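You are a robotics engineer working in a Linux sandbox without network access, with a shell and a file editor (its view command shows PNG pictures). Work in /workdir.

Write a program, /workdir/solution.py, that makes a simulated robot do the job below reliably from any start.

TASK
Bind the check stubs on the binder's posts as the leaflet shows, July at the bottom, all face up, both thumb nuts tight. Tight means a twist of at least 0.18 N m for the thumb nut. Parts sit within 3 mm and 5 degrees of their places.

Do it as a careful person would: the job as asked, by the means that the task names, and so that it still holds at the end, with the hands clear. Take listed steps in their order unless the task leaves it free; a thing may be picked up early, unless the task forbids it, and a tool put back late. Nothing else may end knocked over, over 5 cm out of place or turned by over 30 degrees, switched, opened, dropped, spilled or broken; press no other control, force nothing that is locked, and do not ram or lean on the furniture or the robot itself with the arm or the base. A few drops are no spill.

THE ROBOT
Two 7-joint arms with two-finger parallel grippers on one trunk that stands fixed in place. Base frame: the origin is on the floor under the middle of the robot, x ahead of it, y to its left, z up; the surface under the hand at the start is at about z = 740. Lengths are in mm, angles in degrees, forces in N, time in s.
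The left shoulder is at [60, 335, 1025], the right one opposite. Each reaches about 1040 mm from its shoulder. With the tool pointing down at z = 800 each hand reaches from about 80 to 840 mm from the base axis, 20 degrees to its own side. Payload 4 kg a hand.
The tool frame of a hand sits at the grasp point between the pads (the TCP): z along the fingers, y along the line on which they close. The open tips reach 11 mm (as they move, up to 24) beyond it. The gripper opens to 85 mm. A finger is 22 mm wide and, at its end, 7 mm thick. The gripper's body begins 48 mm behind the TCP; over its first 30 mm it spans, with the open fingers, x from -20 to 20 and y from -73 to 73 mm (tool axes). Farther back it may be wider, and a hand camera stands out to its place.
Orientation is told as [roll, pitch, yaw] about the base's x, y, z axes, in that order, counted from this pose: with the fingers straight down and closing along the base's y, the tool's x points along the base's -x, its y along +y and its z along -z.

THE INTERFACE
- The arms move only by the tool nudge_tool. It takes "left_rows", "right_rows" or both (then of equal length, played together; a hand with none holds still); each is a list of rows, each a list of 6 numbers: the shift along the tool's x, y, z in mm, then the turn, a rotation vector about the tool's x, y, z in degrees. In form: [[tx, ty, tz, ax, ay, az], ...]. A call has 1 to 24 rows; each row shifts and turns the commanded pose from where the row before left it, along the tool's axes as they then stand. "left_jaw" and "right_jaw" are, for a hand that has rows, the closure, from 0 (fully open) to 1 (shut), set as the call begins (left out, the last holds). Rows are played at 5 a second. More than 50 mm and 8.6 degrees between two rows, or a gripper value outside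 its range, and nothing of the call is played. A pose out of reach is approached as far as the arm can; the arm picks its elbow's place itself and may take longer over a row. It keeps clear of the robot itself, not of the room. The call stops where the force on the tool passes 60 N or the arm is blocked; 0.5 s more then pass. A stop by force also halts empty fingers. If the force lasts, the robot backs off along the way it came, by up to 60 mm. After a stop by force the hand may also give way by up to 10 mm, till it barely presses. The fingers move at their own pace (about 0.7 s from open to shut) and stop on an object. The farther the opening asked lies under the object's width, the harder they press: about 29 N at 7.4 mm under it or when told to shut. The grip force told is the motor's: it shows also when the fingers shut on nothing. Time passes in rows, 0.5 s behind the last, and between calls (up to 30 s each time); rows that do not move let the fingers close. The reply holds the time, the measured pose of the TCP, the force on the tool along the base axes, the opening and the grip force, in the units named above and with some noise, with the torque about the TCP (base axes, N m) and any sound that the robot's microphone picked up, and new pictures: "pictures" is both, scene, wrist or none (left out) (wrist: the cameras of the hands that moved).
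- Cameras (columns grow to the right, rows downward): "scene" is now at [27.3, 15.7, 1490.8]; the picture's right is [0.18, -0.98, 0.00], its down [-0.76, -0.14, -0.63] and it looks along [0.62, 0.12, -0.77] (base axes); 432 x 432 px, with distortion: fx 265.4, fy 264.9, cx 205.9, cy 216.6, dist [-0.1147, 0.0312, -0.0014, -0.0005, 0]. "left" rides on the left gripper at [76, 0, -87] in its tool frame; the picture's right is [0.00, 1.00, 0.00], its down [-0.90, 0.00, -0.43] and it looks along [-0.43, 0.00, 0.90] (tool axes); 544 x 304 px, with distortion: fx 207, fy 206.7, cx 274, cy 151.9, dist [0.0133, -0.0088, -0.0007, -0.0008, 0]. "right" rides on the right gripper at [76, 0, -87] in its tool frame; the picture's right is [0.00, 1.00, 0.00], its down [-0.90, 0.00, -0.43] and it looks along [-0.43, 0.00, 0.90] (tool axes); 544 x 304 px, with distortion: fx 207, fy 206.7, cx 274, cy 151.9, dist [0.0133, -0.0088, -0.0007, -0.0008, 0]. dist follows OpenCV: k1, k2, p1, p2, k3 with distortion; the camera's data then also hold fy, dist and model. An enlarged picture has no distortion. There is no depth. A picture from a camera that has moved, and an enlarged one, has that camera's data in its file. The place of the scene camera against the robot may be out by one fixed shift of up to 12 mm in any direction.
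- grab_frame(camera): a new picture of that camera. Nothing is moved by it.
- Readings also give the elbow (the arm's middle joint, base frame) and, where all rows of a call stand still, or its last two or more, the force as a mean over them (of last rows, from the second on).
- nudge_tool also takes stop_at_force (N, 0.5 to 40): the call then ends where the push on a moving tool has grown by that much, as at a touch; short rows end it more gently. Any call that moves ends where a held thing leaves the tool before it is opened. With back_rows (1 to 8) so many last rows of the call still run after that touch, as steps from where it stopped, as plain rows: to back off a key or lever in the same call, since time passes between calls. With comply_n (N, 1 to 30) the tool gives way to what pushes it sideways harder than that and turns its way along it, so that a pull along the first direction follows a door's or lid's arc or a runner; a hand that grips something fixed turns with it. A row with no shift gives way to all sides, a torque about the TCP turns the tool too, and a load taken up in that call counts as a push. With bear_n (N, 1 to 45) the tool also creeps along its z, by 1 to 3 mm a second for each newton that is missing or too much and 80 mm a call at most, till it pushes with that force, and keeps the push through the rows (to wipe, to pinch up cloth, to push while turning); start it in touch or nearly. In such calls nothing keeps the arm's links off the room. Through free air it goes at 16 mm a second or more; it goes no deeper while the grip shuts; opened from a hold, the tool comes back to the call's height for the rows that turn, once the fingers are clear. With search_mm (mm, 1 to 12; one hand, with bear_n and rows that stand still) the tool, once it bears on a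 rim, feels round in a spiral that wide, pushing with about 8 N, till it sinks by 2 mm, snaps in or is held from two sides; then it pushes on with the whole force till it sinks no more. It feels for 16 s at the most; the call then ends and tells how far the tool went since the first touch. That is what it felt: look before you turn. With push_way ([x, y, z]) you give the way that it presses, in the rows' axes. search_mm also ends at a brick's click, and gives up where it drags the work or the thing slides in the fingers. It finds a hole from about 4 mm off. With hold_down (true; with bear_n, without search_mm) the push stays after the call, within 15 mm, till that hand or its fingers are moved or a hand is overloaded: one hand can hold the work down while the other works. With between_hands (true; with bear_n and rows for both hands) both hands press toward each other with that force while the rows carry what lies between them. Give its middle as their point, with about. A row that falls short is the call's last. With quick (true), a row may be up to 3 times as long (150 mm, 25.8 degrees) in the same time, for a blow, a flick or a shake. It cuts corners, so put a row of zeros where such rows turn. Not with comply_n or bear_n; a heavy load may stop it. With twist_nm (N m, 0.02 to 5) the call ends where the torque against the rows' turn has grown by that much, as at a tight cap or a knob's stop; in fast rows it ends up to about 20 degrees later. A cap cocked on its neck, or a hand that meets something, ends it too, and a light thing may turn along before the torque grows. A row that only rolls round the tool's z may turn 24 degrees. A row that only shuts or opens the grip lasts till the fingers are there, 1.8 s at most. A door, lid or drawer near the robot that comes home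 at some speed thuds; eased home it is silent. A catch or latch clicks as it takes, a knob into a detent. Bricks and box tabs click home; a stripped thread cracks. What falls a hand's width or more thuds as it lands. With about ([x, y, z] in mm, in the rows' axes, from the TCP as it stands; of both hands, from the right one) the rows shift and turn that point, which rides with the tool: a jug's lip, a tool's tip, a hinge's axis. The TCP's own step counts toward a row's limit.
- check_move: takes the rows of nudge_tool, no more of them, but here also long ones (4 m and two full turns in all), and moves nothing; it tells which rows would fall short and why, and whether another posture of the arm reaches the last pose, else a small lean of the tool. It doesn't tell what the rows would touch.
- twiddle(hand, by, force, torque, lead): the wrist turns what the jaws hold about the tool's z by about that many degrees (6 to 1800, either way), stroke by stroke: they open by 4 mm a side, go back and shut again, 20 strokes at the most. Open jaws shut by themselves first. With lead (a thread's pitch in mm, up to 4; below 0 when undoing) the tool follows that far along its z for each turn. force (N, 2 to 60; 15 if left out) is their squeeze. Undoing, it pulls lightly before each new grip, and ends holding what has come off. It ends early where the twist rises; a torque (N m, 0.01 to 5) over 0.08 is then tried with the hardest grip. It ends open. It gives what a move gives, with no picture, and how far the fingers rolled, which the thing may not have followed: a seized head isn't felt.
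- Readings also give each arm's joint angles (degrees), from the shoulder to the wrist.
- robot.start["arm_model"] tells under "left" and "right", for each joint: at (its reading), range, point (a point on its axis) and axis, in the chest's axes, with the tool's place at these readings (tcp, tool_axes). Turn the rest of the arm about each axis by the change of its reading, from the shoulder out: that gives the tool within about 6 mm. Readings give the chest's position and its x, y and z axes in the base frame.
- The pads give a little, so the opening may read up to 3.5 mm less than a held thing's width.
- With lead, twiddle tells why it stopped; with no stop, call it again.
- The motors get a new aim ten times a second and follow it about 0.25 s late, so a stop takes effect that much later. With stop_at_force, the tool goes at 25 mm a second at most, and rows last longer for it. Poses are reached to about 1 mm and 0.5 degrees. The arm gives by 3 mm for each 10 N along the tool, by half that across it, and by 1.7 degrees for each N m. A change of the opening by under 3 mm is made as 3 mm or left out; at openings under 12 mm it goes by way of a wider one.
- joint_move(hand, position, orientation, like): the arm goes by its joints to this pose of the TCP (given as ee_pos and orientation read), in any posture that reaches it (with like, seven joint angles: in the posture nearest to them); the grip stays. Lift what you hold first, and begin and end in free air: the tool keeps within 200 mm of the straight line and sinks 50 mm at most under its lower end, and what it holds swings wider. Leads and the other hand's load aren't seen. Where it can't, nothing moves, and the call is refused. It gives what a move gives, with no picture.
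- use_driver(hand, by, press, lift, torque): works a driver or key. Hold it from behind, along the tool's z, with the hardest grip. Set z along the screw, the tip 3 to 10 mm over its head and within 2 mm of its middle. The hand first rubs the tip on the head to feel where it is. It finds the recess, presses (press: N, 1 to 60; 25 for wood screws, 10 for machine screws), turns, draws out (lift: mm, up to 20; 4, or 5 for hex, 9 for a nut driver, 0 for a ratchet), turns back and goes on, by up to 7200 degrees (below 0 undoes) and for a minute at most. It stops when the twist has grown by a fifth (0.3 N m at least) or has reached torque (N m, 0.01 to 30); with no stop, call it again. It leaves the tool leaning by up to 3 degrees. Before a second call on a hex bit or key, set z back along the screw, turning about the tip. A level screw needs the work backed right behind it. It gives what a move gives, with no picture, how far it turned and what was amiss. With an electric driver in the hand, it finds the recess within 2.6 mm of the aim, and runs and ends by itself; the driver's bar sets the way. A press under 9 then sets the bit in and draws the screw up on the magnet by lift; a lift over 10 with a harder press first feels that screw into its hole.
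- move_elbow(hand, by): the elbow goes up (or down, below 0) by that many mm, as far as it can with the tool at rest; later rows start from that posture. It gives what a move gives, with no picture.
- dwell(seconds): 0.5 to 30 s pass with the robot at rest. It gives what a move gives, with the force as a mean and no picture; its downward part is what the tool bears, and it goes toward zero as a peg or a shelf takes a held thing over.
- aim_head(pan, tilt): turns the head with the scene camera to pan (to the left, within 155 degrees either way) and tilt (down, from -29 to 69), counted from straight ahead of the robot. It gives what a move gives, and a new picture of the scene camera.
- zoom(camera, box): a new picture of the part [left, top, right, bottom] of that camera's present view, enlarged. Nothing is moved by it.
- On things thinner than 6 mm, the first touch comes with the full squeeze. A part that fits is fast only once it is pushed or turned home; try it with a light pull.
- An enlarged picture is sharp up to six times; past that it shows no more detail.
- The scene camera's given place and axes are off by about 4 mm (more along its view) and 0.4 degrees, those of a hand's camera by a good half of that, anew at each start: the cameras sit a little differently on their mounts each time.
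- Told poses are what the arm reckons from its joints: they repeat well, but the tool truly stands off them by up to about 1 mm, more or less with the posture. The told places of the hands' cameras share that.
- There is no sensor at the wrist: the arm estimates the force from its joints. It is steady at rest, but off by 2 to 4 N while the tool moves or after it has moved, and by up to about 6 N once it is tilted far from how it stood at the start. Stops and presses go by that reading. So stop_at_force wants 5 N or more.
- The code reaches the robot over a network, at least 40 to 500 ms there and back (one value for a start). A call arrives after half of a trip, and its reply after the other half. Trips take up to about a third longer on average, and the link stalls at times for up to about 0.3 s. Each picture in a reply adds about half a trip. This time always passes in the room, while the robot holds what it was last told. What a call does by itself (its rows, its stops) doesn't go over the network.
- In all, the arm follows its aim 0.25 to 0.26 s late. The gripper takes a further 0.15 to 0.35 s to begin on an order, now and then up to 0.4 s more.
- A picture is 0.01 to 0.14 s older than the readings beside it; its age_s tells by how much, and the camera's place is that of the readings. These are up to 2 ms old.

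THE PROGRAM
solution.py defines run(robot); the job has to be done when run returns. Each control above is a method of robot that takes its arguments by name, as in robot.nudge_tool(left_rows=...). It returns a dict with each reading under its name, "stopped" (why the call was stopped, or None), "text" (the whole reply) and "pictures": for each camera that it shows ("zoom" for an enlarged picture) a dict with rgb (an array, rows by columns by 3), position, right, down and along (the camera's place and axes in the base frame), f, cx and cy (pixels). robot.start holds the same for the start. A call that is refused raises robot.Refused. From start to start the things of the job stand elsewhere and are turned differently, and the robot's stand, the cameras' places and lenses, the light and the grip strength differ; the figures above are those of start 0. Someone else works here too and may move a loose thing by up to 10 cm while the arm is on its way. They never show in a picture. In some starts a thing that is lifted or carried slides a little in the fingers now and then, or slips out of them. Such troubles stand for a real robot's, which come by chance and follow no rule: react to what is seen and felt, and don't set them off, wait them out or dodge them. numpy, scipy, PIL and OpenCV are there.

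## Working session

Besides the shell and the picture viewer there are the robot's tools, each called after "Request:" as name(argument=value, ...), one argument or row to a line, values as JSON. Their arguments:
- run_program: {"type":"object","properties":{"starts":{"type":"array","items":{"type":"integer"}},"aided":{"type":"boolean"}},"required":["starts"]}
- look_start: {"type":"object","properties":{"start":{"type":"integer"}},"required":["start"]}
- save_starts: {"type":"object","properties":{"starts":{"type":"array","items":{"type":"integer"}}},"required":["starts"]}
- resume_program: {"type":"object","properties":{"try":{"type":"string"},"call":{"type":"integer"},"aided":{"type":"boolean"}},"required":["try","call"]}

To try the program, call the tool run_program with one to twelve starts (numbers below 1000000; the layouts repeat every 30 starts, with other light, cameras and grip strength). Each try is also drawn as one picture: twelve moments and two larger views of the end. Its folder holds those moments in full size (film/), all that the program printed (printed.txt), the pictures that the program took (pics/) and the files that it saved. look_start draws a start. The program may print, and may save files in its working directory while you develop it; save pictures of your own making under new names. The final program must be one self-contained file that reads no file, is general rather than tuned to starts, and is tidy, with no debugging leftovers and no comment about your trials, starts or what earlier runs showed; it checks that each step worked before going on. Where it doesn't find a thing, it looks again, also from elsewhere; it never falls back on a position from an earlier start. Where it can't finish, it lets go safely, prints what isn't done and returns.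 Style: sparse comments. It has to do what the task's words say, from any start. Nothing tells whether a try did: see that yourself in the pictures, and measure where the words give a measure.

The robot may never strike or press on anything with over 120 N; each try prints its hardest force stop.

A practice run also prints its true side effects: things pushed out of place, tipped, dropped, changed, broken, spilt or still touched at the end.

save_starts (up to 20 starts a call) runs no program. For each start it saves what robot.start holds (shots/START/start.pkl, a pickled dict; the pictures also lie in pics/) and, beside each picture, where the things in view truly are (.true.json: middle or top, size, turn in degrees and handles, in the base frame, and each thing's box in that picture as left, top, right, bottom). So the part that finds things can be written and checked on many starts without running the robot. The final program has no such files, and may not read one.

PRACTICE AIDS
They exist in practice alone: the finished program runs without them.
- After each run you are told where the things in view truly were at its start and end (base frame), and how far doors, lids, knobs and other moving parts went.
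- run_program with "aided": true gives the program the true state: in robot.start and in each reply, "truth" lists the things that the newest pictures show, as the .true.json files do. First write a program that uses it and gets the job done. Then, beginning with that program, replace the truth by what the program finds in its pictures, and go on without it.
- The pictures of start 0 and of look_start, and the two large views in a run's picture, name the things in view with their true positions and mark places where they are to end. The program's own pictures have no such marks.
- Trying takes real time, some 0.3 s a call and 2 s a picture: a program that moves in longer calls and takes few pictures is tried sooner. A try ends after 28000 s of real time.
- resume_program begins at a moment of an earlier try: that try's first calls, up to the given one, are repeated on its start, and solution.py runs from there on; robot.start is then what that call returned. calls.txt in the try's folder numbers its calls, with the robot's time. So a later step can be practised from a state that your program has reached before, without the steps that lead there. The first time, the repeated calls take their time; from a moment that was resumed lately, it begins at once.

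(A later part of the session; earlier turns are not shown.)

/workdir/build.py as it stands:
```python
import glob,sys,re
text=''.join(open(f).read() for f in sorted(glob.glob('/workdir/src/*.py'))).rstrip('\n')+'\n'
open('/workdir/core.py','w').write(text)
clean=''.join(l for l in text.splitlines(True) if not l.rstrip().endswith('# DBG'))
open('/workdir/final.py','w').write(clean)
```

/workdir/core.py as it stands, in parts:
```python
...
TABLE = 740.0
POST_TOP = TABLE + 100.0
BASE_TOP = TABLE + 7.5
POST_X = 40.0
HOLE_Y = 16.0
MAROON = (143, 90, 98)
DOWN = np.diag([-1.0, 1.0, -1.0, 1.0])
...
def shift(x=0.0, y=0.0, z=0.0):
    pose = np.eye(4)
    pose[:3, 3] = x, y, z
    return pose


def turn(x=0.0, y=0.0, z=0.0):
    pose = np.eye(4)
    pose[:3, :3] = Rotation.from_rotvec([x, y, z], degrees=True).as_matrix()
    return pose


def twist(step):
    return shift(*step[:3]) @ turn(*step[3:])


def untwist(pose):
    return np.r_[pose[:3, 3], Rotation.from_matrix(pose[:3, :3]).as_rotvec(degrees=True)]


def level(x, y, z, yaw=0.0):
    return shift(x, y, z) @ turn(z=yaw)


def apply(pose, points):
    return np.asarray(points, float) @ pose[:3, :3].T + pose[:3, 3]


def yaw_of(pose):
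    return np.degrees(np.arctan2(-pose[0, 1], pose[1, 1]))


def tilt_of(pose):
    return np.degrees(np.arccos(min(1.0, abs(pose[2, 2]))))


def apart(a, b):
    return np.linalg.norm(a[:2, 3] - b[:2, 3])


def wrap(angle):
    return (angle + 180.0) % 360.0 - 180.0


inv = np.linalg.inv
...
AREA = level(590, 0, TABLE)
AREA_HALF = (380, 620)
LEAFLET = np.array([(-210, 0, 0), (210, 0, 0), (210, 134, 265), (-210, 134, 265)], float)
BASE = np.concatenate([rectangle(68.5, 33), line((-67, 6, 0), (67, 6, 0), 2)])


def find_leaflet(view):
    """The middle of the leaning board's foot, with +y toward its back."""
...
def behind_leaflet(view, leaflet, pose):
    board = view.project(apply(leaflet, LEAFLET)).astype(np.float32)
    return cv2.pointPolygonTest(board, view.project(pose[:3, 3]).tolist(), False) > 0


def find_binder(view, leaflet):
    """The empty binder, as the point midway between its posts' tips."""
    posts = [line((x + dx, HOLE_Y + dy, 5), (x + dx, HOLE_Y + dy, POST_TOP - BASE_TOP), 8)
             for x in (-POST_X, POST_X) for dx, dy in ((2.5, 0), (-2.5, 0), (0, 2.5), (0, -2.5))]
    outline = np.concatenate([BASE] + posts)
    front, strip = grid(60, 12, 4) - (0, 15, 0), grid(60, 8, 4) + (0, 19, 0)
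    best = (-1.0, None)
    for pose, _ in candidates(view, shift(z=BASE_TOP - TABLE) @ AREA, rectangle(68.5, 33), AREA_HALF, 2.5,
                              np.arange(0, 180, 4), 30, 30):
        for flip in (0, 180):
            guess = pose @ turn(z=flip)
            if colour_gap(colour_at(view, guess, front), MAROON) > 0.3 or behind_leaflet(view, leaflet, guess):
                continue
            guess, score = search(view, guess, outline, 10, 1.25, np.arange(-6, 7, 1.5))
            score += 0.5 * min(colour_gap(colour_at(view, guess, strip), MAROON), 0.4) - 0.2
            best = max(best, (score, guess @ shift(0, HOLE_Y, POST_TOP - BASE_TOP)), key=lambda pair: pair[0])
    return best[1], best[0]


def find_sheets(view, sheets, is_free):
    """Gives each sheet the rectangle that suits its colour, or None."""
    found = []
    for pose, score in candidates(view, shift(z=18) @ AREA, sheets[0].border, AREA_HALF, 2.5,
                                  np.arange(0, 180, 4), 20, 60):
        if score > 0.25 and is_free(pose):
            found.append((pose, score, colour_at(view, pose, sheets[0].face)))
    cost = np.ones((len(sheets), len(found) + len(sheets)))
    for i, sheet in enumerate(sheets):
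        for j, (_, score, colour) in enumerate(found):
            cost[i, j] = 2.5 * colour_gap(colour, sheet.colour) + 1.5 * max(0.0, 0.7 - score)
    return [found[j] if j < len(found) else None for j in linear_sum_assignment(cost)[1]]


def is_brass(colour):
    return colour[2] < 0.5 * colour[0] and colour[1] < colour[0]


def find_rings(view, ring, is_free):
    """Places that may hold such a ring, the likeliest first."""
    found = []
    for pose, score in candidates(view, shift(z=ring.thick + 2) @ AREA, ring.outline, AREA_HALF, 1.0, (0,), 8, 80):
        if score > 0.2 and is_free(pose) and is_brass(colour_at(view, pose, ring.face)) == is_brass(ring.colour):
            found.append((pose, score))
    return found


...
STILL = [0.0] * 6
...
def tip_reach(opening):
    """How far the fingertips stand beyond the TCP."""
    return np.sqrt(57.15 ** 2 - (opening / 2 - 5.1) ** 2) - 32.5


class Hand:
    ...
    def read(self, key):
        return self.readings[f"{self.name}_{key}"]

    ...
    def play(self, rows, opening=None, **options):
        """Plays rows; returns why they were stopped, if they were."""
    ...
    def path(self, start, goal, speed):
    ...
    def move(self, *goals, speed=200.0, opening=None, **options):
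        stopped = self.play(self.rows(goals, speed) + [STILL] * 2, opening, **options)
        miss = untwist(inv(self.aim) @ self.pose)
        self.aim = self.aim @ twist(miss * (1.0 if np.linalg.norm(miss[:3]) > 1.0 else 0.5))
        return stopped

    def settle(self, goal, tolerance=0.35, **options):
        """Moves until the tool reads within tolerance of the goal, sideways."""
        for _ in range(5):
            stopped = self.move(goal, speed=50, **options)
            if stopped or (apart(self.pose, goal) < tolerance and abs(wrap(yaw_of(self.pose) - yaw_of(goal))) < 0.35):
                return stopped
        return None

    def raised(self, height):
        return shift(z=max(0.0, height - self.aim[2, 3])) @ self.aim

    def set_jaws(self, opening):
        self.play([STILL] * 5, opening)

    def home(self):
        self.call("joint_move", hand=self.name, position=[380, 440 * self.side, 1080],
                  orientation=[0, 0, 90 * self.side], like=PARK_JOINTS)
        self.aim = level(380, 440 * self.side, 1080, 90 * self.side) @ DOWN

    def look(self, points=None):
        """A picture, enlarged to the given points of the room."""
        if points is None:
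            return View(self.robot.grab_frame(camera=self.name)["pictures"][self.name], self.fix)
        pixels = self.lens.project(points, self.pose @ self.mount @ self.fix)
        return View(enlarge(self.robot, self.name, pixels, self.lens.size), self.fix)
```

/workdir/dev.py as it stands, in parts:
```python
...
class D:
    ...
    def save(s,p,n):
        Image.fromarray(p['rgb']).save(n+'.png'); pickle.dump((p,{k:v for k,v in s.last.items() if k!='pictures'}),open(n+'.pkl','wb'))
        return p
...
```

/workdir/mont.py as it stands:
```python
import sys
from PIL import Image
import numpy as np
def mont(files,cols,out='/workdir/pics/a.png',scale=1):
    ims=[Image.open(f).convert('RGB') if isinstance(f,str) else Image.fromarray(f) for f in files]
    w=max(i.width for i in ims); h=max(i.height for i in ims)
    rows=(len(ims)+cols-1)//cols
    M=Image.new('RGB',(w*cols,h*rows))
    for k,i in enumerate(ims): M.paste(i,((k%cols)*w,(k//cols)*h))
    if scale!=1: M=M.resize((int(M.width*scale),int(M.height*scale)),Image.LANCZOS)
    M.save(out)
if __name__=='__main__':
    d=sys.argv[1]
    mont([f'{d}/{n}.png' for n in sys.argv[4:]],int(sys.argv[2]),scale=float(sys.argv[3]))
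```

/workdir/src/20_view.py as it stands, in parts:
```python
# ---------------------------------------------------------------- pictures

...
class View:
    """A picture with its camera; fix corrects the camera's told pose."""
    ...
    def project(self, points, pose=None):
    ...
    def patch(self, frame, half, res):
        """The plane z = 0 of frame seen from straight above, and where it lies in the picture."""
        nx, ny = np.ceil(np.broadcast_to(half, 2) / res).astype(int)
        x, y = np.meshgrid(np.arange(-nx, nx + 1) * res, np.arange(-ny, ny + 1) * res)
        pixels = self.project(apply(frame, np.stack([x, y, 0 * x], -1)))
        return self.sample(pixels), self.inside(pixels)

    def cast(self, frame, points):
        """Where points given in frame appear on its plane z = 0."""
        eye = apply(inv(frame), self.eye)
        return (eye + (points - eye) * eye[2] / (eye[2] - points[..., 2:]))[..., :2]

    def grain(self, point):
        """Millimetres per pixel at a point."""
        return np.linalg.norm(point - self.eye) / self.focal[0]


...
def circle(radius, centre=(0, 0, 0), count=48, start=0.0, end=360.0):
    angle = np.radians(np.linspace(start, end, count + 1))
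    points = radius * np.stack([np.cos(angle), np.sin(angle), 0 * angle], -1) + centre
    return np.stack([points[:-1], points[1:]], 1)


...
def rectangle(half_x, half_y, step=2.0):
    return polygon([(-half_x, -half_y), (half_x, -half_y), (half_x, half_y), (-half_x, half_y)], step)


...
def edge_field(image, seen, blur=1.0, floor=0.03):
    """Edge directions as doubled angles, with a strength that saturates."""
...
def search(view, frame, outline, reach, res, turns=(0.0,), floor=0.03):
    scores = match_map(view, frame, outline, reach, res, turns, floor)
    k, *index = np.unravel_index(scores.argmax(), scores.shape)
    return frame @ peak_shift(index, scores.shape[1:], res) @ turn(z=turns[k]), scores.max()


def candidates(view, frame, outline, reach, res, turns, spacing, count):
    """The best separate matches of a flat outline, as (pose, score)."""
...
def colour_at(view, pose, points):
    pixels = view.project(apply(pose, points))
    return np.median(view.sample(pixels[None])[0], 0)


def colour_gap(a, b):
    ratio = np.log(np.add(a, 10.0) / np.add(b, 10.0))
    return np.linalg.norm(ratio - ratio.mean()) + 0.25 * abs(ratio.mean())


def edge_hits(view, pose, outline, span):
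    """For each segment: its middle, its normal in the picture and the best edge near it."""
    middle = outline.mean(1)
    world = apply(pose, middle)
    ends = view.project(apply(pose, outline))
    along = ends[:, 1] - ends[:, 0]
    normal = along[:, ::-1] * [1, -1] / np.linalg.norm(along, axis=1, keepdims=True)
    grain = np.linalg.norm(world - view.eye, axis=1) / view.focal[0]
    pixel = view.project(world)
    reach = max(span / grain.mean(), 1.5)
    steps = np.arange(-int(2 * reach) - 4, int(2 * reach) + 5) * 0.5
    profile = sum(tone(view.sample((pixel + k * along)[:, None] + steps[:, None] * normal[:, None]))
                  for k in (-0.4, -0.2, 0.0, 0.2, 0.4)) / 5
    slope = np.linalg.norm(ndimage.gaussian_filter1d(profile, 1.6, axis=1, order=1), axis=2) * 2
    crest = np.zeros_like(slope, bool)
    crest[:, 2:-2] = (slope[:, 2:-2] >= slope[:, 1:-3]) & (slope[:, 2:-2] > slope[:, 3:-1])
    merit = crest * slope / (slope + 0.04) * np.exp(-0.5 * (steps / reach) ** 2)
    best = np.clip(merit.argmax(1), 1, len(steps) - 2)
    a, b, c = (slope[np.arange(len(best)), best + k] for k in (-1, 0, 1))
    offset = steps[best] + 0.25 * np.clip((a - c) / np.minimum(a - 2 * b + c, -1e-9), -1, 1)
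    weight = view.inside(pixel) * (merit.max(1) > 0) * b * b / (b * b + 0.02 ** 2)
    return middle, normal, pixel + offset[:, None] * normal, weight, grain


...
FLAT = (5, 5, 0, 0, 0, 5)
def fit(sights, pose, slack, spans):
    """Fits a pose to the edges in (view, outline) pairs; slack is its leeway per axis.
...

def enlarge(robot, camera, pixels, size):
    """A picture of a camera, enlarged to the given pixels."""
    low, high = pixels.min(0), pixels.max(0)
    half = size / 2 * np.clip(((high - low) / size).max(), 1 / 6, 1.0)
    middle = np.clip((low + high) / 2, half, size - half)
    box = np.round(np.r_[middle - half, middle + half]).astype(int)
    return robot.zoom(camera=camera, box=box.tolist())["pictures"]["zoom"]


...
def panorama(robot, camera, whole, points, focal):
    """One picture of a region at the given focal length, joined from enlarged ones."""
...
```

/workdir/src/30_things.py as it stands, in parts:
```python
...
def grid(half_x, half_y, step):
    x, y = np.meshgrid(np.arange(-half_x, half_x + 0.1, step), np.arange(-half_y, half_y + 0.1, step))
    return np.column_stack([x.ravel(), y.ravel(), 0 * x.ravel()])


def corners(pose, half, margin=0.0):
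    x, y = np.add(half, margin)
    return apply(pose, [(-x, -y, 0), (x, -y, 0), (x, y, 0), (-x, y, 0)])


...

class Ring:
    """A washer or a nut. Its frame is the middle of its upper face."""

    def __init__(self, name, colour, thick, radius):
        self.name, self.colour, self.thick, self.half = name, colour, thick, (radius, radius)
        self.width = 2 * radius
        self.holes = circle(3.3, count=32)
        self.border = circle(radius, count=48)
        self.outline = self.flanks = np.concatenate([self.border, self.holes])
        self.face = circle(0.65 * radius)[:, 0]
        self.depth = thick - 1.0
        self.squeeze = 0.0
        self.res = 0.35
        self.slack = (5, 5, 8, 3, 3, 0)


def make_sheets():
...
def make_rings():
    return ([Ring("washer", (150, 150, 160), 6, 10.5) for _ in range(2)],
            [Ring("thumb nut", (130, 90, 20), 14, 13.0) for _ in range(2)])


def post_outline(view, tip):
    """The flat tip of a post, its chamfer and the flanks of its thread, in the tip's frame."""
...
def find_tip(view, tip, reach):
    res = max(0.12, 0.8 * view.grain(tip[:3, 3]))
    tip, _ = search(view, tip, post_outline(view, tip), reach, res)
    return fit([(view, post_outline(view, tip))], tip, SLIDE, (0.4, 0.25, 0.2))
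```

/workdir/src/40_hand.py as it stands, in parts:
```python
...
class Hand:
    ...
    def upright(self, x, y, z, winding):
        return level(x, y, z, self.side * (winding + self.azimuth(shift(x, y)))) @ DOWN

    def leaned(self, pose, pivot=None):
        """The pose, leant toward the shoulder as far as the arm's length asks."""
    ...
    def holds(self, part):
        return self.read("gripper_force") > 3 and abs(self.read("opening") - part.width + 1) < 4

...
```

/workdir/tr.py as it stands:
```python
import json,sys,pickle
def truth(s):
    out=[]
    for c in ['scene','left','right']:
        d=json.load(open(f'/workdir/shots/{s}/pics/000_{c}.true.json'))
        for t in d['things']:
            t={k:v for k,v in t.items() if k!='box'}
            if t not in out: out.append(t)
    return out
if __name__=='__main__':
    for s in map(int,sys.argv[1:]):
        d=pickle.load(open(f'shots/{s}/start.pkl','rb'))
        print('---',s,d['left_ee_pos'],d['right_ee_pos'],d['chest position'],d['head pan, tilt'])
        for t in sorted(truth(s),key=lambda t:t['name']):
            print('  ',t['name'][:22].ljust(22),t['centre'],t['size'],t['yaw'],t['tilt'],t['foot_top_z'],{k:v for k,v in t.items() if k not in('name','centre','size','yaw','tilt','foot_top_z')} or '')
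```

```bash
cd /workdir && python3 - <<'EOF'
p='/workdir/src/20_view.py'
s=open(p).read()
s=s.replace('''def edge_hits(view''','''def hue_gap(seen, known):
    """Like colour_gap, for close pictures, whose colours come out darker and deeper."""
    a, b = (tint - tint.mean() for tint in np.log(np.add([seen, known], 10.0)))
    return np.linalg.norm(a - b * np.clip(a @ b / (b @ b), 0.7, 3.0))


def edge_hits(view''')
s=s.replace('''def enlarge(robot''','''def crossing(sights):
    """The point nearest to the lines of sight in (view, pose) pairs."""
    rays = [pose[:3, 3] - view.eye for view, pose in sights]
    across = [np.eye(3) - np.outer(ray, ray) / (ray @ ray) for ray in rays]
    return np.linalg.solve(sum(across), sum(a @ view.eye for a, (view, _) in zip(across, sights)))


def enlarge(robot''')
open(p,'w').write(s)

p='/workdir/src/35_survey.py'
s=open(p).read()
s=s.replace('''BASE = np.concatenate([rectangle(68.5, 33), line((-67, 6, 0), (67, 6, 0), 2)])
''','''REGION = [(x, y, TABLE) for x in (190, 1000) for y in (-640, 0, 640)] + [(1000, 0, 1000)]
''')
a=s.index('def find_binder'); b=s.index('def find_sheets')
s=s[:a]+'''def leaflet_gap(leaflet, points):
    """At least how far points are from the leaflet's stand."""
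    x, y, z = apply(inv(leaflet), points).T
    return np.max([np.abs(x) - 215, z - 272, 0.41 * z - 0.91 * y, 0.97 * (y - 200) + 0.25 * z], 0)


def stack_outline(top, height):
    """The top layer on the binder, at the given height, with the posts over it."""
    posts = [line((x + dx, HOLE_Y + dy, 5), (x + dx, HOLE_Y + dy, POST_TOP - height), 8)
             for x in (-POST_X, POST_X) for dx, dy in ((2.5, 0), (-2.5, 0), (0, 2.5), (0, -2.5))]
    return np.concatenate([top.outline] + posts)


def find_binder(view, leaflet, top, height):
    """The top layer on the binder, and how sure that is."""
    best = (None, -1.0)
    for pose, _ in candidates(view, shift(z=height - TABLE) @ AREA, top.border, AREA_HALF, 2.5,
                              np.arange(0, 180, 4), 30, 30):
        for guess in (pose, pose @ turn(z=180)):
            if hue_gap(colour_at(view, guess, top.face), top.colour) > 0.25 or behind_leaflet(view, leaflet, guess):
                continue
            guess, score = search(view, guess, stack_outline(top, height), 10, 1.25, np.arange(-6, 7, 1.5))
            score -= 0.5 * colour_gap(colour_at(view, guess, top.face), top.colour)
            best = max(best, (guess, score), key=lambda pair: pair[1])
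    return best


'''+s[b:]
s=s.replace('''    return [found[j] if j < len(found) else None for j in linear_sum_assignment(cost)[1]]''','''    return [[found[j][0]] if j < len(found) else [] for j in linear_sum_assignment(cost)[1]]''')
s=s.replace('''"""Gives each sheet the rectangle that suits its colour, or None."""''','''"""For each sheet, the rectangle that suits its colour, if there is one."""''')
s=s.replace('''        if score > 0.2 and is_free(pose) and is_brass(colour_at(view, pose, ring.face)) == is_brass(ring.colour):
            found.append((pose, score))
    return found
''','''        if score > 0.4 and is_free(pose) and is_brass(colour_at(view, pose, ring.face)) == is_brass(ring.colour):
            found.append(pose)
    return found[:3]
''')
open(p,'w').write(s)

p='/workdir/src/30_things.py'
s=open(p).read()
s=s.replace('''class Ring:''','''class Base:
    """The binder's back, with the silver strip that bears the posts."""
    name, colour, half = "binder", MAROON, (68.5, 33.0)
    border = rectangle(*half)
    outline = np.concatenate([border, line((-67, 6, 0), (67, 6, 0), 2)])
    face = grid(60, 12, 4) - (0, 15, 0)


class Ring:''')
open(p,'w').write(s)
EOF
cat > src/50_job.py <<'EOF'
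# ---------------------------------------------------------------- choosing a grip

CRUISE = POST_TOP + 50
HULL = np.array([(0, 25, 15, 14), (0, -25, 15, 14), (0, 45, -45, 25), (0, -45, -45, 25), (0, 0, -90, 45),
                 (76, 0, -100, 38), (0, 0, -170, 62), (0, 0, -250, 70)], float)


class Trouble(Exception):
    """A step did not work."""


def flatten(pose, limit=3.0):
    return level(*pose[:3, 3], yaw_of(pose)) if tilt_of(pose) < limit else pose


def gape(part):
    return part.width + 11


def ring_clutter(view, ring, pose):
    """A measure of the edges that lie where a fingertip would come down beside the ring."""
    floor = level(*pose[:2, 3], pose[2, 3] - ring.thick / 2)
    image, seen = view.patch(floor, 36, 0.5)
    strength = np.linalg.norm(edge_field(image, seen, 1.5, 0.05), axis=2) + 0.3 * ~seen
    rims = np.concatenate([apply(shift(z=z), circle(ring.half[0] + 2))[:, 0]
                           for z in (-ring.thick / 2, ring.thick / 2)])
    cv2.fillConvexPoly(strength, cv2.convexHull(np.int32(view.cast(floor, rims) / 0.5 + 72.5)), 0)
    print_ = grid(12, 6.5, 1) + (0, ring.half[0] + 8, 0)

    def clutter(tool):
        feet = apply(level(*tool[:2, 3] - pose[:2, 3], 0, yaw_of(tool)), np.r_[print_, -print_])
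        return ndimage.map_coordinates(strength, feet[:, 1::-1].T / 0.5 + 72, order=1).mean()

    return clutter


# ---------------------------------------------------------------- the job

class Job:
    def __init__(self, robot):
        self.robot = robot
        readings = dict(robot.start)
        self.hands = [Hand(robot, readings, name) for name in ("left", "right")]
        self.sheets = make_sheets()
        self.washers, self.nuts = make_rings()
        self.done = []
        self.spots = {}
        self.top, self.height = Base, BASE_TOP
        self.binder = self.leaflet = None
        self.scene_shift = np.eye(4)

    # Moving about

    def detour(self, pose):
        """A point in front of the leaflet, for a pose beside it."""
        back = apply(inv(self.leaflet), pose[:3, 3])[1] + 60
        return [shift(*self.leaflet[:3, 1] * -back) @ pose] if back > 20 and pose[2, 3] < 1050 else []

    def travel(self, hand, goal, opening=None):
        for other in self.hands:
            if other is not hand and apart(other.aim, other.rest) > 5 and goal is not hand.rest:
                self.travel(other, other.rest)
        rise, over = hand.raised(hand.aim, CRUISE), hand.raised(goal, CRUISE)
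        way = self.detour(rise) + self.detour(over) if apart(rise, over) > 60 else []
        stopped = hand.move(rise, *way, over, hand.leaned(goal), opening=opening)
        if stopped:
            raise Trouble(stopped)

    def park(self):
        for hand in self.hands:
            if apart(hand.aim, hand.rest) > 5:
                self.travel(hand, hand.rest)

    def nearest(self, pose):
        return min(self.hands, key=lambda hand: apart(hand.shoulder, pose))

    def clearance(self, tool):
        return np.min(leaflet_gap(self.leaflet, apply(tool, HULL[:, :3])) - HULL[:, 3])

    # Looking over the table

    def overviews(self):
        """Views of the whole table: from the head, then from each hand."""
        self.park()
        whole = View(self.robot.aim_head(pan=0, tilt=52)["pictures"]["scene"])
        fix = inv(whole.told) @ self.scene_shift @ whole.told
        yield View(panorama(self.robot, "scene", whole, REGION, 900), fix)
        for hand in self.hands:
            hand.move(level(540, 230 * hand.side, 1050, 90 * hand.side) @ DOWN)
            view = View(panorama(self.robot, hand.name, hand.look(), REGION, 380), hand.fix)
            hand.move(hand.rest)
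            yield view

    def survey(self, view):
        """Notes where the binder and the loose parts seem to be."""
        if self.leaflet is None:
            leaflet, score = find_leaflet(view)
            if score < 0.25:
                return False
            self.leaflet = leaflet
        face, score = find_binder(view, self.leaflet, self.top, self.height)
        note(self, "survey", face, score, view=view)  # DBG
        if score < 0.35:
            return False
        binder = face @ shift(0, HOLE_Y, POST_TOP - self.height)
        if self.binder is None or apart(binder, self.binder) > 12 or abs(wrap(2 * (yaw_of(binder) - yaw_of(self.binder)))) > 12:
            self.binder = binder

        def is_free(pose):
            x, y = view.cast(face, apply(inv(face), pose[:3, 3]))
            return not behind_leaflet(view, self.leaflet, pose) and (abs(x) > 55 or abs(y) > 25)

        sheets = [sheet for sheet in self.sheets if sheet not in self.done]
        self.spots = dict(zip(sheets, find_sheets(view, sheets, is_free))) if sheets else {}
        for rings in (self.washers, self.nuts):
            self.spots.update(dict.fromkeys(rings, find_rings(view, rings[0], is_free)))
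        return True

    def guesses(self, part):
        """Places to look for a part: from the last survey, then from new ones."""
        views = self.overviews()
        while True:
            while self.spots.get(part):
                yield self.spots[part].pop(0)
            view = next(views, None)
            if view is None:
                return
            self.survey(view)

    # Measuring the binder

    def face(self):
        return self.binder @ shift(0, -HOLE_Y, self.height - POST_TOP)

    def overhead(self, hand, pose, height):
        """A tool pose over a sheet's pose, the way round that suits the wrist."""
        tools = [level(*pose[:2, 3], height, yaw_of(pose) + flip) @ DOWN for flip in (0, 180)]
        return min(tools, key=lambda tool: abs(hand.winding(tool) - 165))

    def sight_binder(self, hand):
        """Finds the binder by its top layer; the hand is empty."""
        face = self.face()
        self.travel(hand, self.overhead(hand, face, max(CRUISE, self.height + 95)))
        view = hand.look(corners(face, self.top.half, 35))
        turns = np.arange(-20, 21, 2)
        pose, score = search(view, face, stack_outline(self.top, self.height), 32, 1.0, np.r_[turns, turns + 180])
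        pose, quality = fit([(view, self.top.outline)], pose, FLAT, (2, 1, 0.6))
        note(self, "sight", pose, score, quality, view=view, show=[(pose, self.top.outline)])  # DBG
        if quality > 0.5:
            self.binder = pose @ shift(0, HOLE_Y, POST_TOP - self.height)
        return quality > 0.5

    def locate_binder(self, hand):
        if not (self.sight_binder(hand) or
                any(self.survey(view) and self.sight_binder(hand) for view in self.overviews())):
            raise Trouble("the binder is not to be seen")

    def sight_posts(self, hand, posts=(-POST_X, POST_X)):
        """Measures the tips of the posts; returns the sightings, or None."""
        sights = []
        for x in posts:
            tip = self.binder @ shift(x)
            view = hand.look(np.r_[corners(tip, (10, 10)), corners(tip @ shift(z=-12), (10, 10))])
            tip, quality = find_tip(view, tip, 7)
            note(self, "tip", tip, quality, view=view, show=[(tip, post_outline(view, tip))], quiet=quality > 0.6)  # DBG
            if quality < 0.5:
                return None
            sights.append((view, x, tip[:3, 3]))
        if len(posts) == 1:
            self.binder = level(*sights[0][2], yaw_of(self.binder)) @ shift(-posts[0])
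            return sights
        a, b = sights[0][2], sights[1][2]
        if abs(np.linalg.norm(b - a) - 2 * POST_X) > 2.0:
            return None
        self.binder = level(*(a + b) / 2, np.degrees(np.arctan2(*(b - a)[1::-1])))
        return sights

    def calibrate(self, hand):
        """Finds how the hand's camera sits on its mount, from the posts seen from several sides."""
        self.locate_binder(hand)
        sights = []
        for winding, lift in ((70, 35), (160, 70), (250, 35), (160, 35)):
            if hand.move(hand.leaned(hand.upright(*self.binder[:2, 3], POST_TOP + lift, winding) @ shift(-25))):
                return False
            sights += self.sight_posts(hand) or []

        def errors(guess):
            binder = level(*guess[6:8], POST_TOP, guess[8])
            misses = [(view.project(apply(binder, (x, 0, 0)), view.told @ twist(guess[:6])) - view.project(tip))
                      * view.grain(tip) / 0.1 for view, x, tip in sights]
            return np.concatenate(misses + [guess[:3] / 2, guess[3:6] / 0.25])

        best = least_squares(errors, [0] * 6 + [*self.binder[:2, 3], yaw_of(self.binder)], loss="soft_l1")
        note(self, "calib", best.x, len(sights), np.abs(best.fun).max() / 10)  # DBG
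        if len(sights) < 8 or np.abs(best.fun).max() > 7:
            return False
        hand.fix = twist(best.x[:6])
        self.binder = level(*best.x[6:8], POST_TOP, best.x[8])
        return True

    # Taking a part

    def grips(self, hand, part, pose):
        """Tool poses that take the part, each with what speaks against it."""
        found = []
        if isinstance(part, Sheet):
            for flip in (0, 180):
                for aside in (0, -15, 15):
                    grip = shift(aside) @ turn(z=flip) @ DOWN @ shift(z=part.depth - tip_reach(part.width))
                    tool = hand.leaned(pose @ grip)
                    winding = max(abs(hand.winding(end) - 165) for end in (tool, self.binder @ grip))
                    found.append((winding / 160 + max(0, winding - 155) + abs(aside) / 20, tool))
        else:
            for winding in range(30, 301, 15):
                for aside in (0, -4, 4):
                    tool = hand.upright(*pose[:3, 3], winding) @ shift(aside, 0, -tip_reach(part.width))
                    tool = hand.leaned(tool, pose)
                    tips = corners(tool @ shift(z=tip_reach(part.width)), (11, part.half[0] + 7))
                    tool = shift(z=pose[2, 3] - part.depth - tips[:, 2].min()) @ tool
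                    found.append((abs(winding - 165) / 3000 + abs(aside) / 200 + 4 * abs(tool[2, 1]), tool))
        return [(cost + max(0.0, 15 - self.clearance(tool)) / 10, tool) for cost, tool in found]

    def inspect(self, hand, part, guess):
        """Measures a part from two heights; returns its pose and the grips for it, or None."""
        sheet = isinstance(part, Sheet)
        tool = min(self.grips(hand, part, guess), key=lambda pair: pair[0])[1]
        self.travel(hand, shift(z=110) @ tool @ shift(0 if sheet else -35), gape(part))
        far = hand.look(corners(guess, part.half, 35))
        turns = np.r_[-10:11:2, 170:191:2] if sheet else (0,)
        pose, score = max((search(far, shift(z=floor + part.thick - guess[2, 3]) @ guess, part.outline, 32, part.res, turns)
                           for floor in TABLE + np.array([0, 6, 12, 23])), key=lambda pair: pair[1])
        pose, quality = fit([(far, part.outline)], pose, part.slack, (3, 2, 1, 0.6))
        colour = colour_at(far, pose, part.face)
        note(self, "far " + part.name, pose, score, quality, colour, hue_gap(colour, part.colour), view=far, show=[(pose, part.outline)])  # DBG
        if quality < 0.5 or hue_gap(colour, part.colour) > 0.35:
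            return None
        pose = flatten(pose, 3 if sheet else 90)
        clutter = (lambda tool: 0.0) if sheet else ring_clutter(far, part, pose)

        def ranked(place):
            return [tool for _, tool in sorted(self.grips(hand, part, place), key=lambda pair: pair[0] + clutter(pair[1]))]

        if hand.move(hand.leaned(shift(z=40) @ ranked(pose)[0])):
            return None
        near = hand.look(corners(pose, part.half, 12))
        again, score = search(near, pose, part.outline, 9, part.res / 2, (-2, 0, 2) if sheet else (0,))
        if not sheet:
            again[:3, 3] = crossing([(far, pose), (near, again)])
        pose, quality = fit([(far, part.outline), (near, part.outline)], again, part.slack, (1.5, 1, 0.6, 0.4))
        note(self, "near", pose, score, quality, view=near, show=[(pose, part.outline)], truth=part)  # DBG
        if quality < 0.5 or not TABLE - 4 < pose[2, 3] - part.thick < POST_TOP + 5:
            return None
        pose = flatten(pose, 3 if sheet else 90)
        return pose, ranked(pose)

    def grasp(self, hand, part, tool):
        """Feels down beside the part and shuts the jaws on it."""
        longer = tip_reach(part.width) - tip_reach(gape(part))
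        if hand.settle(hand.leaned(shift(z=part.depth + 8) @ tool), 0.8, stop_at_force=10):
            return False
        hand.move(shift(z=-longer - 1.5) @ tool, speed=10, stop_at_force=6)
        short = hand.pose[2, 3] + longer - tool[2, 3]
        note(self, "down", short, hand.read("force"), hand.readings["stopped"])  # DBG
        if short > max(2.5, part.depth - 2):
            return False
        hand.move(shift(z=max(0.0, short + 0.3)) @ tool, speed=25)
        hand.set_jaws(part.squeeze)
        note(self, "shut", hand.read("opening"), hand.read("gripper_force"), hand.read("force"))  # DBG
        return hand.holds(part)

    def fetch(self, part):
        """Finds a part and lifts it; returns the hand and the part's pose in it."""
        for guess in self.guesses(part):
            hand = self.nearest(guess)
            found = self.inspect(hand, part, guess)
            if found is None:
                continue
            pose, tools = found
            self.spots[part].insert(0, pose)
            blocked = self.blocked.setdefault(part, [])
            tool = next((tool for tool in tools if all(abs(wrap(2 * (yaw_of(tool) - yaw_of(bad)))) > 50 or apart(tool, bad) > 10
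                                                       for bad in blocked)), tools[0])
            if not self.grasp(hand, part, tool):
                blocked.append(tool)
                raise Trouble(f"no grip on the {part.name}")
            self.origin = hand.pose
            hold = inv(hand.pose) @ pose
            if hand.move(hand.leaned(shift(z=25) @ hand.aim), speed=60) or not hand.holds(part):
                blocked.append(tool)
                raise Trouble(f"the {part.name} slipped out")
            self.spots[part].pop(0)
            return hand, hold
        raise Trouble(f"the {part.name} is not to be seen")

    # Putting a part on the posts

    def sight_held(self, hand, part, hold, reach):
        """Measures how the part sits in the jaws."""
        if not hand.holds(part):
            raise Trouble(f"the {part.name} slipped out")
        sheet = isinstance(part, Sheet)
        pose = hand.pose @ hold
        view = hand.look(corners(pose, part.half, reach + 2))
        pose, _ = search(view, pose, part.flanks, (reach, 3) if sheet else reach, part.res / 2)
        slack = (3, 3, 3, 0, 3, 2) if sheet else (3, 3, 3, 2, 2, 0)
        pose, quality = fit([(view, part.flanks)], pose, slack, (3, 1.5, 0.8, 0.5, 0.3, 0.3))
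        note(self, "held", untwist(inv(hand.pose @ hold) @ pose), quality, view=view, show=[(pose, part.flanks)])  # DBG
        if quality < 0.45:
            raise Trouble(f"the {part.name} sits badly in the jaws")
        return inv(hand.pose) @ flatten(pose, 2.0 if sheet else 4.0)

    def seat(self, hand, part, hold, post):
        """The part's pose on the binder, with its underside level with the posts' tips."""
        if isinstance(part, Sheet):
            return shift(0, -HOLE_Y, part.thick)

        def cost(seat):
            tool = self.binder @ seat @ inv(hold)
            winding = hand.winding(tool)
            return (tilt_of(inv(tool) @ hand.leaned(tool)) + abs(winding - hand.winding(hand.aim)) / 100
                    + max(0, abs(winding - 165) - 140))

        return min((level(post, 0, part.thick, spin) for spin in range(0, 360, 10)), key=cost)

    def deliver(self, hand, part, hold, post):
        """Threads the held part on its post or posts, lowers it and lets go."""
        sheet = isinstance(part, Sheet)
        hold = self.sight_held(hand, part, hold, 9)
        seat = self.seat(hand, part, hold, post)

        def tool(lift):
            place = shift(z=lift) @ self.binder @ seat
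            return hand.leaned(place @ inv(hold), place @ shift(z=-part.thick))

        def sight_posts():
            self.travel(hand, shift(*self.binder[:3, 1] * -45 * sheet) @ tool(32) @ shift(-35))
            return self.sight_posts(hand) if sheet else self.sight_posts(hand, (post,))

        for _ in range(3):
            if not (sight_posts() or any(self.survey(view) and sight_posts() for view in self.overviews())):
                raise Trouble("the posts are not to be seen")
            hold = self.sight_held(hand, part, hold, 9)
            hand.move(tool(10), speed=100)
            for _ in range(4):
                hand.settle(tool(3), 0.3)
                hold = self.sight_held(hand, part, hold, 4)
                miss = np.abs(apply(hand.pose @ hold, part.holes[:, 0]) - apply(shift(z=3) @ self.binder @ seat, part.holes[:, 0]))
                note(self, "miss", miss.max(0))  # DBG
                if miss[:, :2].max() < 0.45:
                    break
            stopped = hand.move(tool(-5), speed=10, stop_at_force=7)
            entered = self.sight_held(hand, part, hold, 4)
            moved = np.abs(apply(entered, part.holes[:, 0]) - apply(hold, part.holes[:, 0])).max()
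            depth = POST_TOP - (hand.pose @ entered)[2, 3] + part.thick
            note(self, "enter", moved, depth, hand.read("force"), stopped)  # DBG
            hold = entered
            if moved < 2.0 and depth > 2.5:
                break
            hand.move(tool(12), speed=50)
        else:
            raise Trouble(f"the {part.name} does not go on")
        if part in self.nuts:
            stopped = hand.move(tool(-11), speed=6, stop_at_force=6)
        else:
            stopped = hand.move(tool(self.height - POST_TOP + 1 + max(0, part.depth - part.thick)), speed=25, stop_at_force=10)
        note(self, "low", (hand.pose @ hold)[2, 3] - part.thick - self.height, hand.read("force"), hand.read("opening"), stopped)  # DBG
        hand.set_jaws(gape(part))

    def is_seated(self, hand, part, post):
        """Whether the part lies where it belongs."""
        if isinstance(part, Sheet):
            place = self.face() @ shift(z=part.thick)
            self.travel(hand, self.overhead(hand, place, CRUISE) @ shift(-15), gape(part))
        else:
            place = self.binder @ shift(post, 0, (-7 if part in self.nuts else self.height - POST_TOP) + part.thick)
            self.travel(hand, hand.upright(*place[:2, 3], CRUISE, hand.winding(hand.aim)) @ shift(-15), gape(part))
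        view = hand.look(corners(place, part.half, 12))
        pose, quality = fit([(view, part.border)], place, part.slack, (3, 2, 1, 0.6, 0.4))
        off = untwist(inv(place) @ pose)
        colour = colour_at(view, pose, part.face)
        note(self, "seated", off, quality, colour, hue_gap(colour, part.colour), hue_gap(colour, self.top.colour), view=view, show=[(pose, part.border)])  # DBG
        return (quality > 0.55 and np.abs(off[:2]).max() < 3 and abs(off[2]) < 3.5 and np.abs(off[3:]).max() < 4
                and hue_gap(colour, part.colour) < hue_gap(colour, self.top.colour))

    def press(self, hand, part, post):
        """Pushes a part that hangs on the posts down with the fingertips."""
        if isinstance(part, Sheet):
            opening, tool = 0.0, self.overhead(hand, self.binder @ shift(0, -5), POST_TOP)
        else:
            opening, tool = 10.0, hand.upright(*apply(self.binder, (post, 0, 0)), hand.winding(hand.aim))
        self.travel(hand, shift(z=45) @ tool, opening)
        depth = POST_TOP - self.height - part.thick - tip_reach(opening) + 1
        hand.move(hand.leaned(shift(z=-depth) @ tool), speed=20, stop_at_force=10)
        note(self, "press", hand.pose[2, 3] - tip_reach(opening) - self.height - part.thick, hand.read("force"))  # DBG
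        hand.move(hand.raised(hand.aim, CRUISE))

    def let_go(self, part):
        """Lays a part that is still held back where it came from, and frees the jaws."""
        for hand in self.hands:
            if hand.holds(part) and hand.pose[2, 3] > self.origin[2, 3] + 5:
                try:
                    self.travel(hand, shift(z=20) @ self.origin)
                    hand.move(shift(z=0.5) @ self.origin, speed=20, stop_at_force=8)
                except Trouble:
                    pass
            if apart(hand.aim, hand.rest) > 5:
                hand.set_jaws(gape(part))
                hand.move(hand.raised(hand.aim, CRUISE))

    def mount(self, part, post=None):
        self.blocked = {}
        for _ in range(7):
            try:
                hand, hold = self.fetch(part)
                self.deliver(hand, part, hold, post)
                if not self.is_seated(hand, part, post):
                    self.press(hand, part, post)
                    if not self.is_seated(hand, part, post):
                        raise Trouble(f"the {part.name} is not in place")
                break
            except Trouble as trouble:
                print(f"Trying again: {trouble}")
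                note(self, "TROUBLE", truth=part, scene=True)  # DBG
                self.let_go(part)
        else:
            raise Trouble(f"the {part.name} could not be put on")
        self.done.append(part)
        if isinstance(part, Sheet):
            self.top, self.height = part, self.height + part.thick

    # The thumb nuts

    def stroke(self, hand, post, by, turned):
        """Turns a nut while pressing the binder on the table; returns the twist and whether the jaws slipped."""
        nut = self.nuts[0]
        winding = self.wound[post]
        while not 15 <= winding + min(0, by * hand.side * -1) or winding + max(0, by * hand.side * -1) > 315:
            winding += 45 * hand.side
        centre = apply(self.binder, (post, 0, 0))[:2]
        height = POST_TOP + 21.0 - min(turned / 360, 6.0)
        tool = hand.upright(*centre, height, winding)
        if hand.move(tool) or hand.settle(tool, 0.6):
            raise Trouble("the hand cannot get at the thumb nut")
        hand.play([STILL] * 4, 0.0)
        if not hand.holds(nut):
            raise Trouble("no grip on the thumb nut")
        grip, before = hand.read("gripper_force"), hand.pose[2, 3]
        count = int(np.ceil(by / (23 if by > 60 else 7)))
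        stopped = hand.play([[0, 0, 0, 0, 0, by / count]] * count, bear_n=float(np.clip(0.38 * grip, 6, 13)))
        held, sunk = hand.read("moment")[2], before - hand.pose[2, 3]
        a = (hand.read("force")[2], hand.read("opening"))  # DBG
        hand.play([STILL] * 2, gape(nut))
        self.wound[post] = winding - by * hand.side
        hand.aim = hand.upright(*centre, hand.pose[2, 3], self.wound[post])
        note(self, "stroke", turned + by, held - hand.read("moment")[2], sunk, grip, a, stopped)  # DBG
        return held - hand.read("moment")[2], sunk > 1.2 + by / 100, grip

    def sight_nut(self, hand, post):
        """Finds the binder anew and returns how high the nut's face is."""
        nut = self.nuts[0]
        self.locate_binder(hand)
        place = self.binder @ shift(post, 0, 4)
        self.travel(hand, hand.upright(*place[:2, 3], CRUISE, 165) @ shift(-35), gape(nut))
        far = hand.look(corners(place, nut.half, 10))
        pose, _ = search(far, place, nut.outline, 6, 0.3)
        self.travel(hand, hand.upright(*place[:2, 3], CRUISE - 10, 165))
        near = hand.look(corners(place, nut.half, 10))
        again, _ = search(near, place, nut.outline, 8, 0.3)
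        pose[:3, 3] = crossing([(far, pose), (near, again)])
        pose, quality = fit([(far, nut.outline), (near, nut.outline)], pose, (5, 5, 5, 0, 0, 0), (1.5, 1, 0.6, 0.4))
        note(self, "nut", untwist(inv(place) @ pose), pose[2, 3], quality, view=near, show=[(pose, nut.outline)])  # DBG
        if quality < 0.5 or apart(pose, place) > 4:
            raise Trouble("the thumb nut is not on its post")
        self.binder = shift(*(pose[:2, 3] - place[:2, 3])) @ self.binder
        return pose[2, 3]

    def tighten(self, post):
        hand = self.nearest(self.binder @ shift(post))
        self.sight_nut(hand, post)
        self.wound.setdefault(post, 165)
        self.travel(hand, hand.upright(*apply(self.binder, (post, 0, 40)), self.wound[post]))
        turned, twist_, slips = self.turned.get(post, 0), 0.0, 0
        for _ in range(60):
            if slips or post in self.turned:
                by = 8
            elif twist_ > 0.09 or turned > 1950 and twist_ > 0.04:
                by = 27
            elif twist_ > 0.04 or turned > 1700:
                by = 90
            else:
                by = 270
            twist_, slipped, grip = self.stroke(hand, post, by, turned)
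            turned += by
            slips += slipped
            if twist_ >= max(0.22, 0.0093 * grip):
                self.turned[post] = turned
                self.sight_nut(hand, post)
                return
        raise Trouble("the thumb nut does not get tight")

    def run(self):
        for hand in self.hands:
            hand.home()
        if not any(self.survey(view) for view in self.overviews()):
            raise Trouble("the binder is not to be seen")
        seen = self.binder
        for hand in self.hands:
            if not any(self.calibrate(hand) for _ in range(3)):
                raise Trouble("the posts are not to be seen")
        if apart(seen, self.binder) < 30:
            self.scene_shift = shift(*(self.binder[:2, 3] - seen[:2, 3]))
            self.leaflet = self.scene_shift @ self.leaflet
        note(self, "scene", self.scene_shift[:2, 3], truth=Base)  # DBG
        for sheet in self.sheets:
            self.mount(sheet)
        for rings in (self.washers, self.nuts):
            for ring, post in zip(rings, (-POST_X, POST_X)):
                self.mount(ring, post)
        self.wound, self.turned = {}, {}
        for post in (-POST_X, POST_X, -POST_X):
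            self.tighten(post)
        self.park()


def run(robot):
    job = Job(robot)
    try:
        job.run()
    except (Trouble, robot.Refused) as trouble:
        print(f"Not done: {trouble}")
EOF
cat > src/05_dbg.py <<'EOF'
def note(*a, **k):  # DBG
    import dbg  # DBG
    dbg.note(*a, **k)  # DBG
EOF
mv src/05_dbg.py src/15_dbg.py
cat > dbg.py <<'EOF'
import numpy as np, pickle, time
from PIL import Image
N=[0]; T0=time.time(); LOG=None
NAMES={'July':'july','Augu':'august','Sept':'september','thir':'third','Octo':'october','Nove':'november','Dece':'december','four':'fourth','cove':'binder cover','wash':'post washer','thum':'thumb nut','bind':'binder back'}
def fmt(x):
    import core
    if isinstance(x,np.ndarray) and x.shape==(4,4): return fmt(np.r_[x[:3,3],core.yaw_of(x),core.tilt_of(x)])
    if isinstance(x,(np.ndarray,list,tuple)): return '['+' '.join(fmt(v) for v in x)+']'
    if isinstance(x,(float,np.floating)): return f'{x:.2f}' if abs(x)<10 else f'{x:.1f}'
    if x is None: return '-'
    return str(x)[:90]
def note(job,name,*vals,view=None,show=(),truth=None,quiet=False,scene=False):
    import core
    from viz import over
    global LOG
    if LOG is None: LOG=open('log.txt','a')
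    rd=job.hands[0].readings; tag=''
    if view is not None:
        N[0]+=1; tag=f'v{N[0]:03d}'
        n=name.split()[0]
        pickle.dump((view.picture,core.inv(view.told)@view.pose,[p for p,o in show]),open(f'{tag}_{n}.pkl','wb'))
        Image.fromarray(over(view,show,1,tag+' '+name)).save(f'{tag}_{n}.jpg',quality=85)
    tr=''
    if truth is not None and 'truth' in job.robot.start:
        T=list(rd.get('truth',[]))
        if scene or not T:
            r=job.robot.grab_frame(camera='scene'); T=list(r.get('truth',[]))
            for h in job.hands:
                if core.apart(h.aim,h.rest)>5: T+=job.robot.grab_frame(camera=h.name).get('truth',[])
        else: T=[]
        tr=' TRUE '+' '.join(sorted({fmt([*t['centre'],t['yaw'],t['tilt']]) for t in T if t['name'].startswith(NAMES[truth.name[:4]])})) if T else ''
    line=f"{rd['t']:6.1f} {name} "+' '.join(fmt(v) for v in vals)+f' {tag}{tr}'
    LOG.write(line+'\n'); LOG.flush()
    if name.isupper(): print(line)
EOF
cat > solution.py <<'EOF'
import sys; sys.path.insert(0,'/workdir')
from core import run
EOF
python3 build.py && python3 - <<'EOF'
import pickle,glob,time
from core import *
from tr import truth
for f in sorted(glob.glob('runs/02[34]_start*/survey.pkl')):
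    s=int(f.split('start')[1][:2])%30; d=pickle.load(open(f,'rb')); T=truth(s)
    b=[t for t in T if t['name']=='binder back'][0]
    out=[]
    for c in ('scene','left','right'):
        v=View(d[c]); L,ls=find_leaflet(v) if c=='scene' else (L,ls)
        P,sc=find_binder(v,L,Base,BASE_TOP)
        out.append((np.round(P[:2,3]-b['centre'][:2]).tolist(),round(wrap(yaw_of(P)-b['yaw'])),round(float(sc),2)) if P is not None else None)
    print(s,out)
EOF
```

```text
0 [([17.0, 4.0], 0, 0.76), ([2.0, 0.0], -2, 0.44), ([-46.0, -346.0], -152, 0.27)]
18 [([8.0, 7.0], 0, 0.7), ([59.0, 355.0], 162, 0.37), ([-57.0, -363.0], 162, 0.26)]
1 [([3.0, 2.0], 0, 0.66), ([86.0, 344.0], 18, 0.39), ([-24.0, -347.0], -158, 0.19)]
3 [([7.0, 3.0], 0, 0.72), ([120.0, 359.0], 72, 0.5), ([22.0, -362.0], 69, 0.29)]
5 [([3.0, 2.0], 0, 0.72), ([37.0, 318.0], -68, 0.33), ([-67.0, -374.0], 112, 0.34)]
6 [([-12.0, -3.0], -2, 0.69), ([59.0, 340.0], -123, 0.26), ([2.0, -2.0], -2, 0.26)]
9 [([-1.0, 6.0], -1, 0.71), ([84.0, 346.0], -54, 0.34), ([-26.0, -384.0], -56, 0.31)]
14 [([4.0, 2.0], 0, 0.74), ([114.0, 341.0], -94, 0.45), ([22.0, -355.0], -97, 0.3)]
16 [([13.0, 2.0], 0, 0.69), ([39.0, 366.0], 166, 0.39), ([3.0, 3.0], 0, 0.28)]
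19 [([-6.0, 2.0], 1, 0.71), ([102.0, 348.0], 85, 0.34), ([-7.0, -378.0], -87, 0.24)]
26 [([3.0, 5.0], -1, 0.72), ([106.0, 351.0], -26, 0.43), ([-14.0, -342.0], 158, 0.24)]
29 [([9.0, -1.0], 0, 0.7), ([55.0, 339.0], -168, 0.33), ([-3.0, -30.0], 0, 0.31)]
```

```bash
cd /workdir && python3 -c "
import pickle
from mont import mont
d=pickle.load(open('runs/024_start63/survey.pkl','rb'))
mont([d['left']['rgb'],d['right']['rgb']],2); print(d['left']['rgb'].shape)
"
```

```text
(491, 998, 3)
```

View /workdir/pics/a.png

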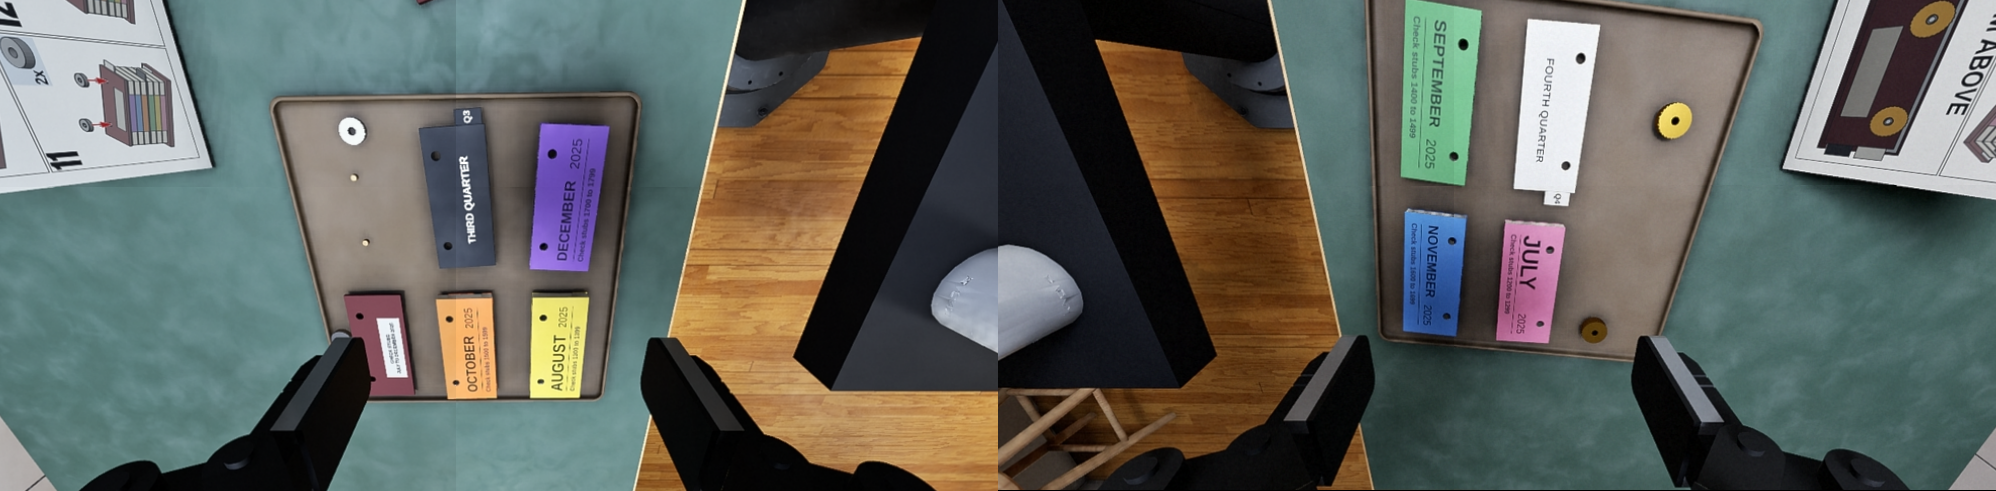

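```bash
cd /workdir && python3 - <<'EOF'
p='/workdir/src/50_job.py'
s=open(p).read()
a=s.index('        for hand in self.hands:\n            hand.move(level(540'); b=s.index('    def guesses(self, part):')
s=s[:a]+'''        for hand in self.hands:
            for yaw in (90, -90):
                hand.move(level(540, 250 * hand.side, 1050, yaw * hand.side) @ DOWN)
                yield View(panorama(self.robot, hand.name, hand.look(), REGION, 380), hand.fix)
                self.park()

    def survey(self, view):
        """Notes where the loose parts seem to be."""
        face = self.face()

        def is_free(pose):
            x, y = view.cast(face, apply(inv(face), pose[:3, 3]))
            return not behind_leaflet(view, self.leaflet, pose) and (abs(x) > 55 or abs(y) > 25)

        sheets = [sheet for sheet in self.sheets if sheet not in self.done]
        self.spots = dict(zip(sheets, find_sheets(view, sheets, is_free))) if sheets else {}
        for rings in (self.washers, self.nuts):
            self.spots.update(dict.fromkeys(rings, find_rings(view, rings[0], is_free)))
        note(self, "survey", [len(v) for v in self.spots.values()], view=view)  # DBG

    def find_binder(self, view):
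        face, score = find_binder(view, self.leaflet, self.top, self.height)
        note(self, "binder", face, score, view=view)  # DBG
        return face @ shift(0, HOLE_Y, POST_TOP - self.height) if score > 0.3 else None

    def confirm_binder(self, sight):
        """Looks for the binder with sight(): where it last was, else wherever it seems to be now."""
        last = self.binder
        if last is not None and sight():
            return
        for view in self.overviews():
            self.binder = self.find_binder(view)
            if self.binder is not None and sight():
                return
        self.binder = last
        raise Trouble("the binder is not to be seen")

'''+s[b:]
a=s.index('    def locate_binder'); b=s.index('    def sight_posts')
s=s[:a]+s[b:]
s=s.replace("self.locate_binder(hand)","self.confirm_binder(lambda: self.sight_binder(hand))")
s=s.replace('''            if not (sight_posts() or any(self.survey(view) and sight_posts() for view in self.overviews())):
                raise Trouble("the posts are not to be seen")
''','''            self.confirm_binder(sight_posts)
''')
s=s.replace('''        if not any(self.survey(view) for view in self.overviews()):
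            raise Trouble("the binder is not to be seen")
        seen = self.binder
''','''        view = next(self.overviews())
        self.leaflet, _ = find_leaflet(view)
        self.binder = seen = self.find_binder(view)
''')
s=s.replace('''        if apart(seen, self.binder) < 30:
            self.scene_shift = shift(*(self.binder[:2, 3] - seen[:2, 3]))
            self.leaflet = self.scene_shift @ self.leaflet
''','''        if seen is not None and apart(seen, self.binder) < 28:
            self.scene_shift = shift(*(self.binder[:2, 3] - seen[:2, 3]))
            self.leaflet = self.scene_shift @ self.leaflet
        self.survey(View(view.picture, inv(view.told) @ self.scene_shift @ view.told))
''')
open(p,'w').write(s)
EOF
python3 build.py && python3 -c "import core"
```

```text
(no output)
```

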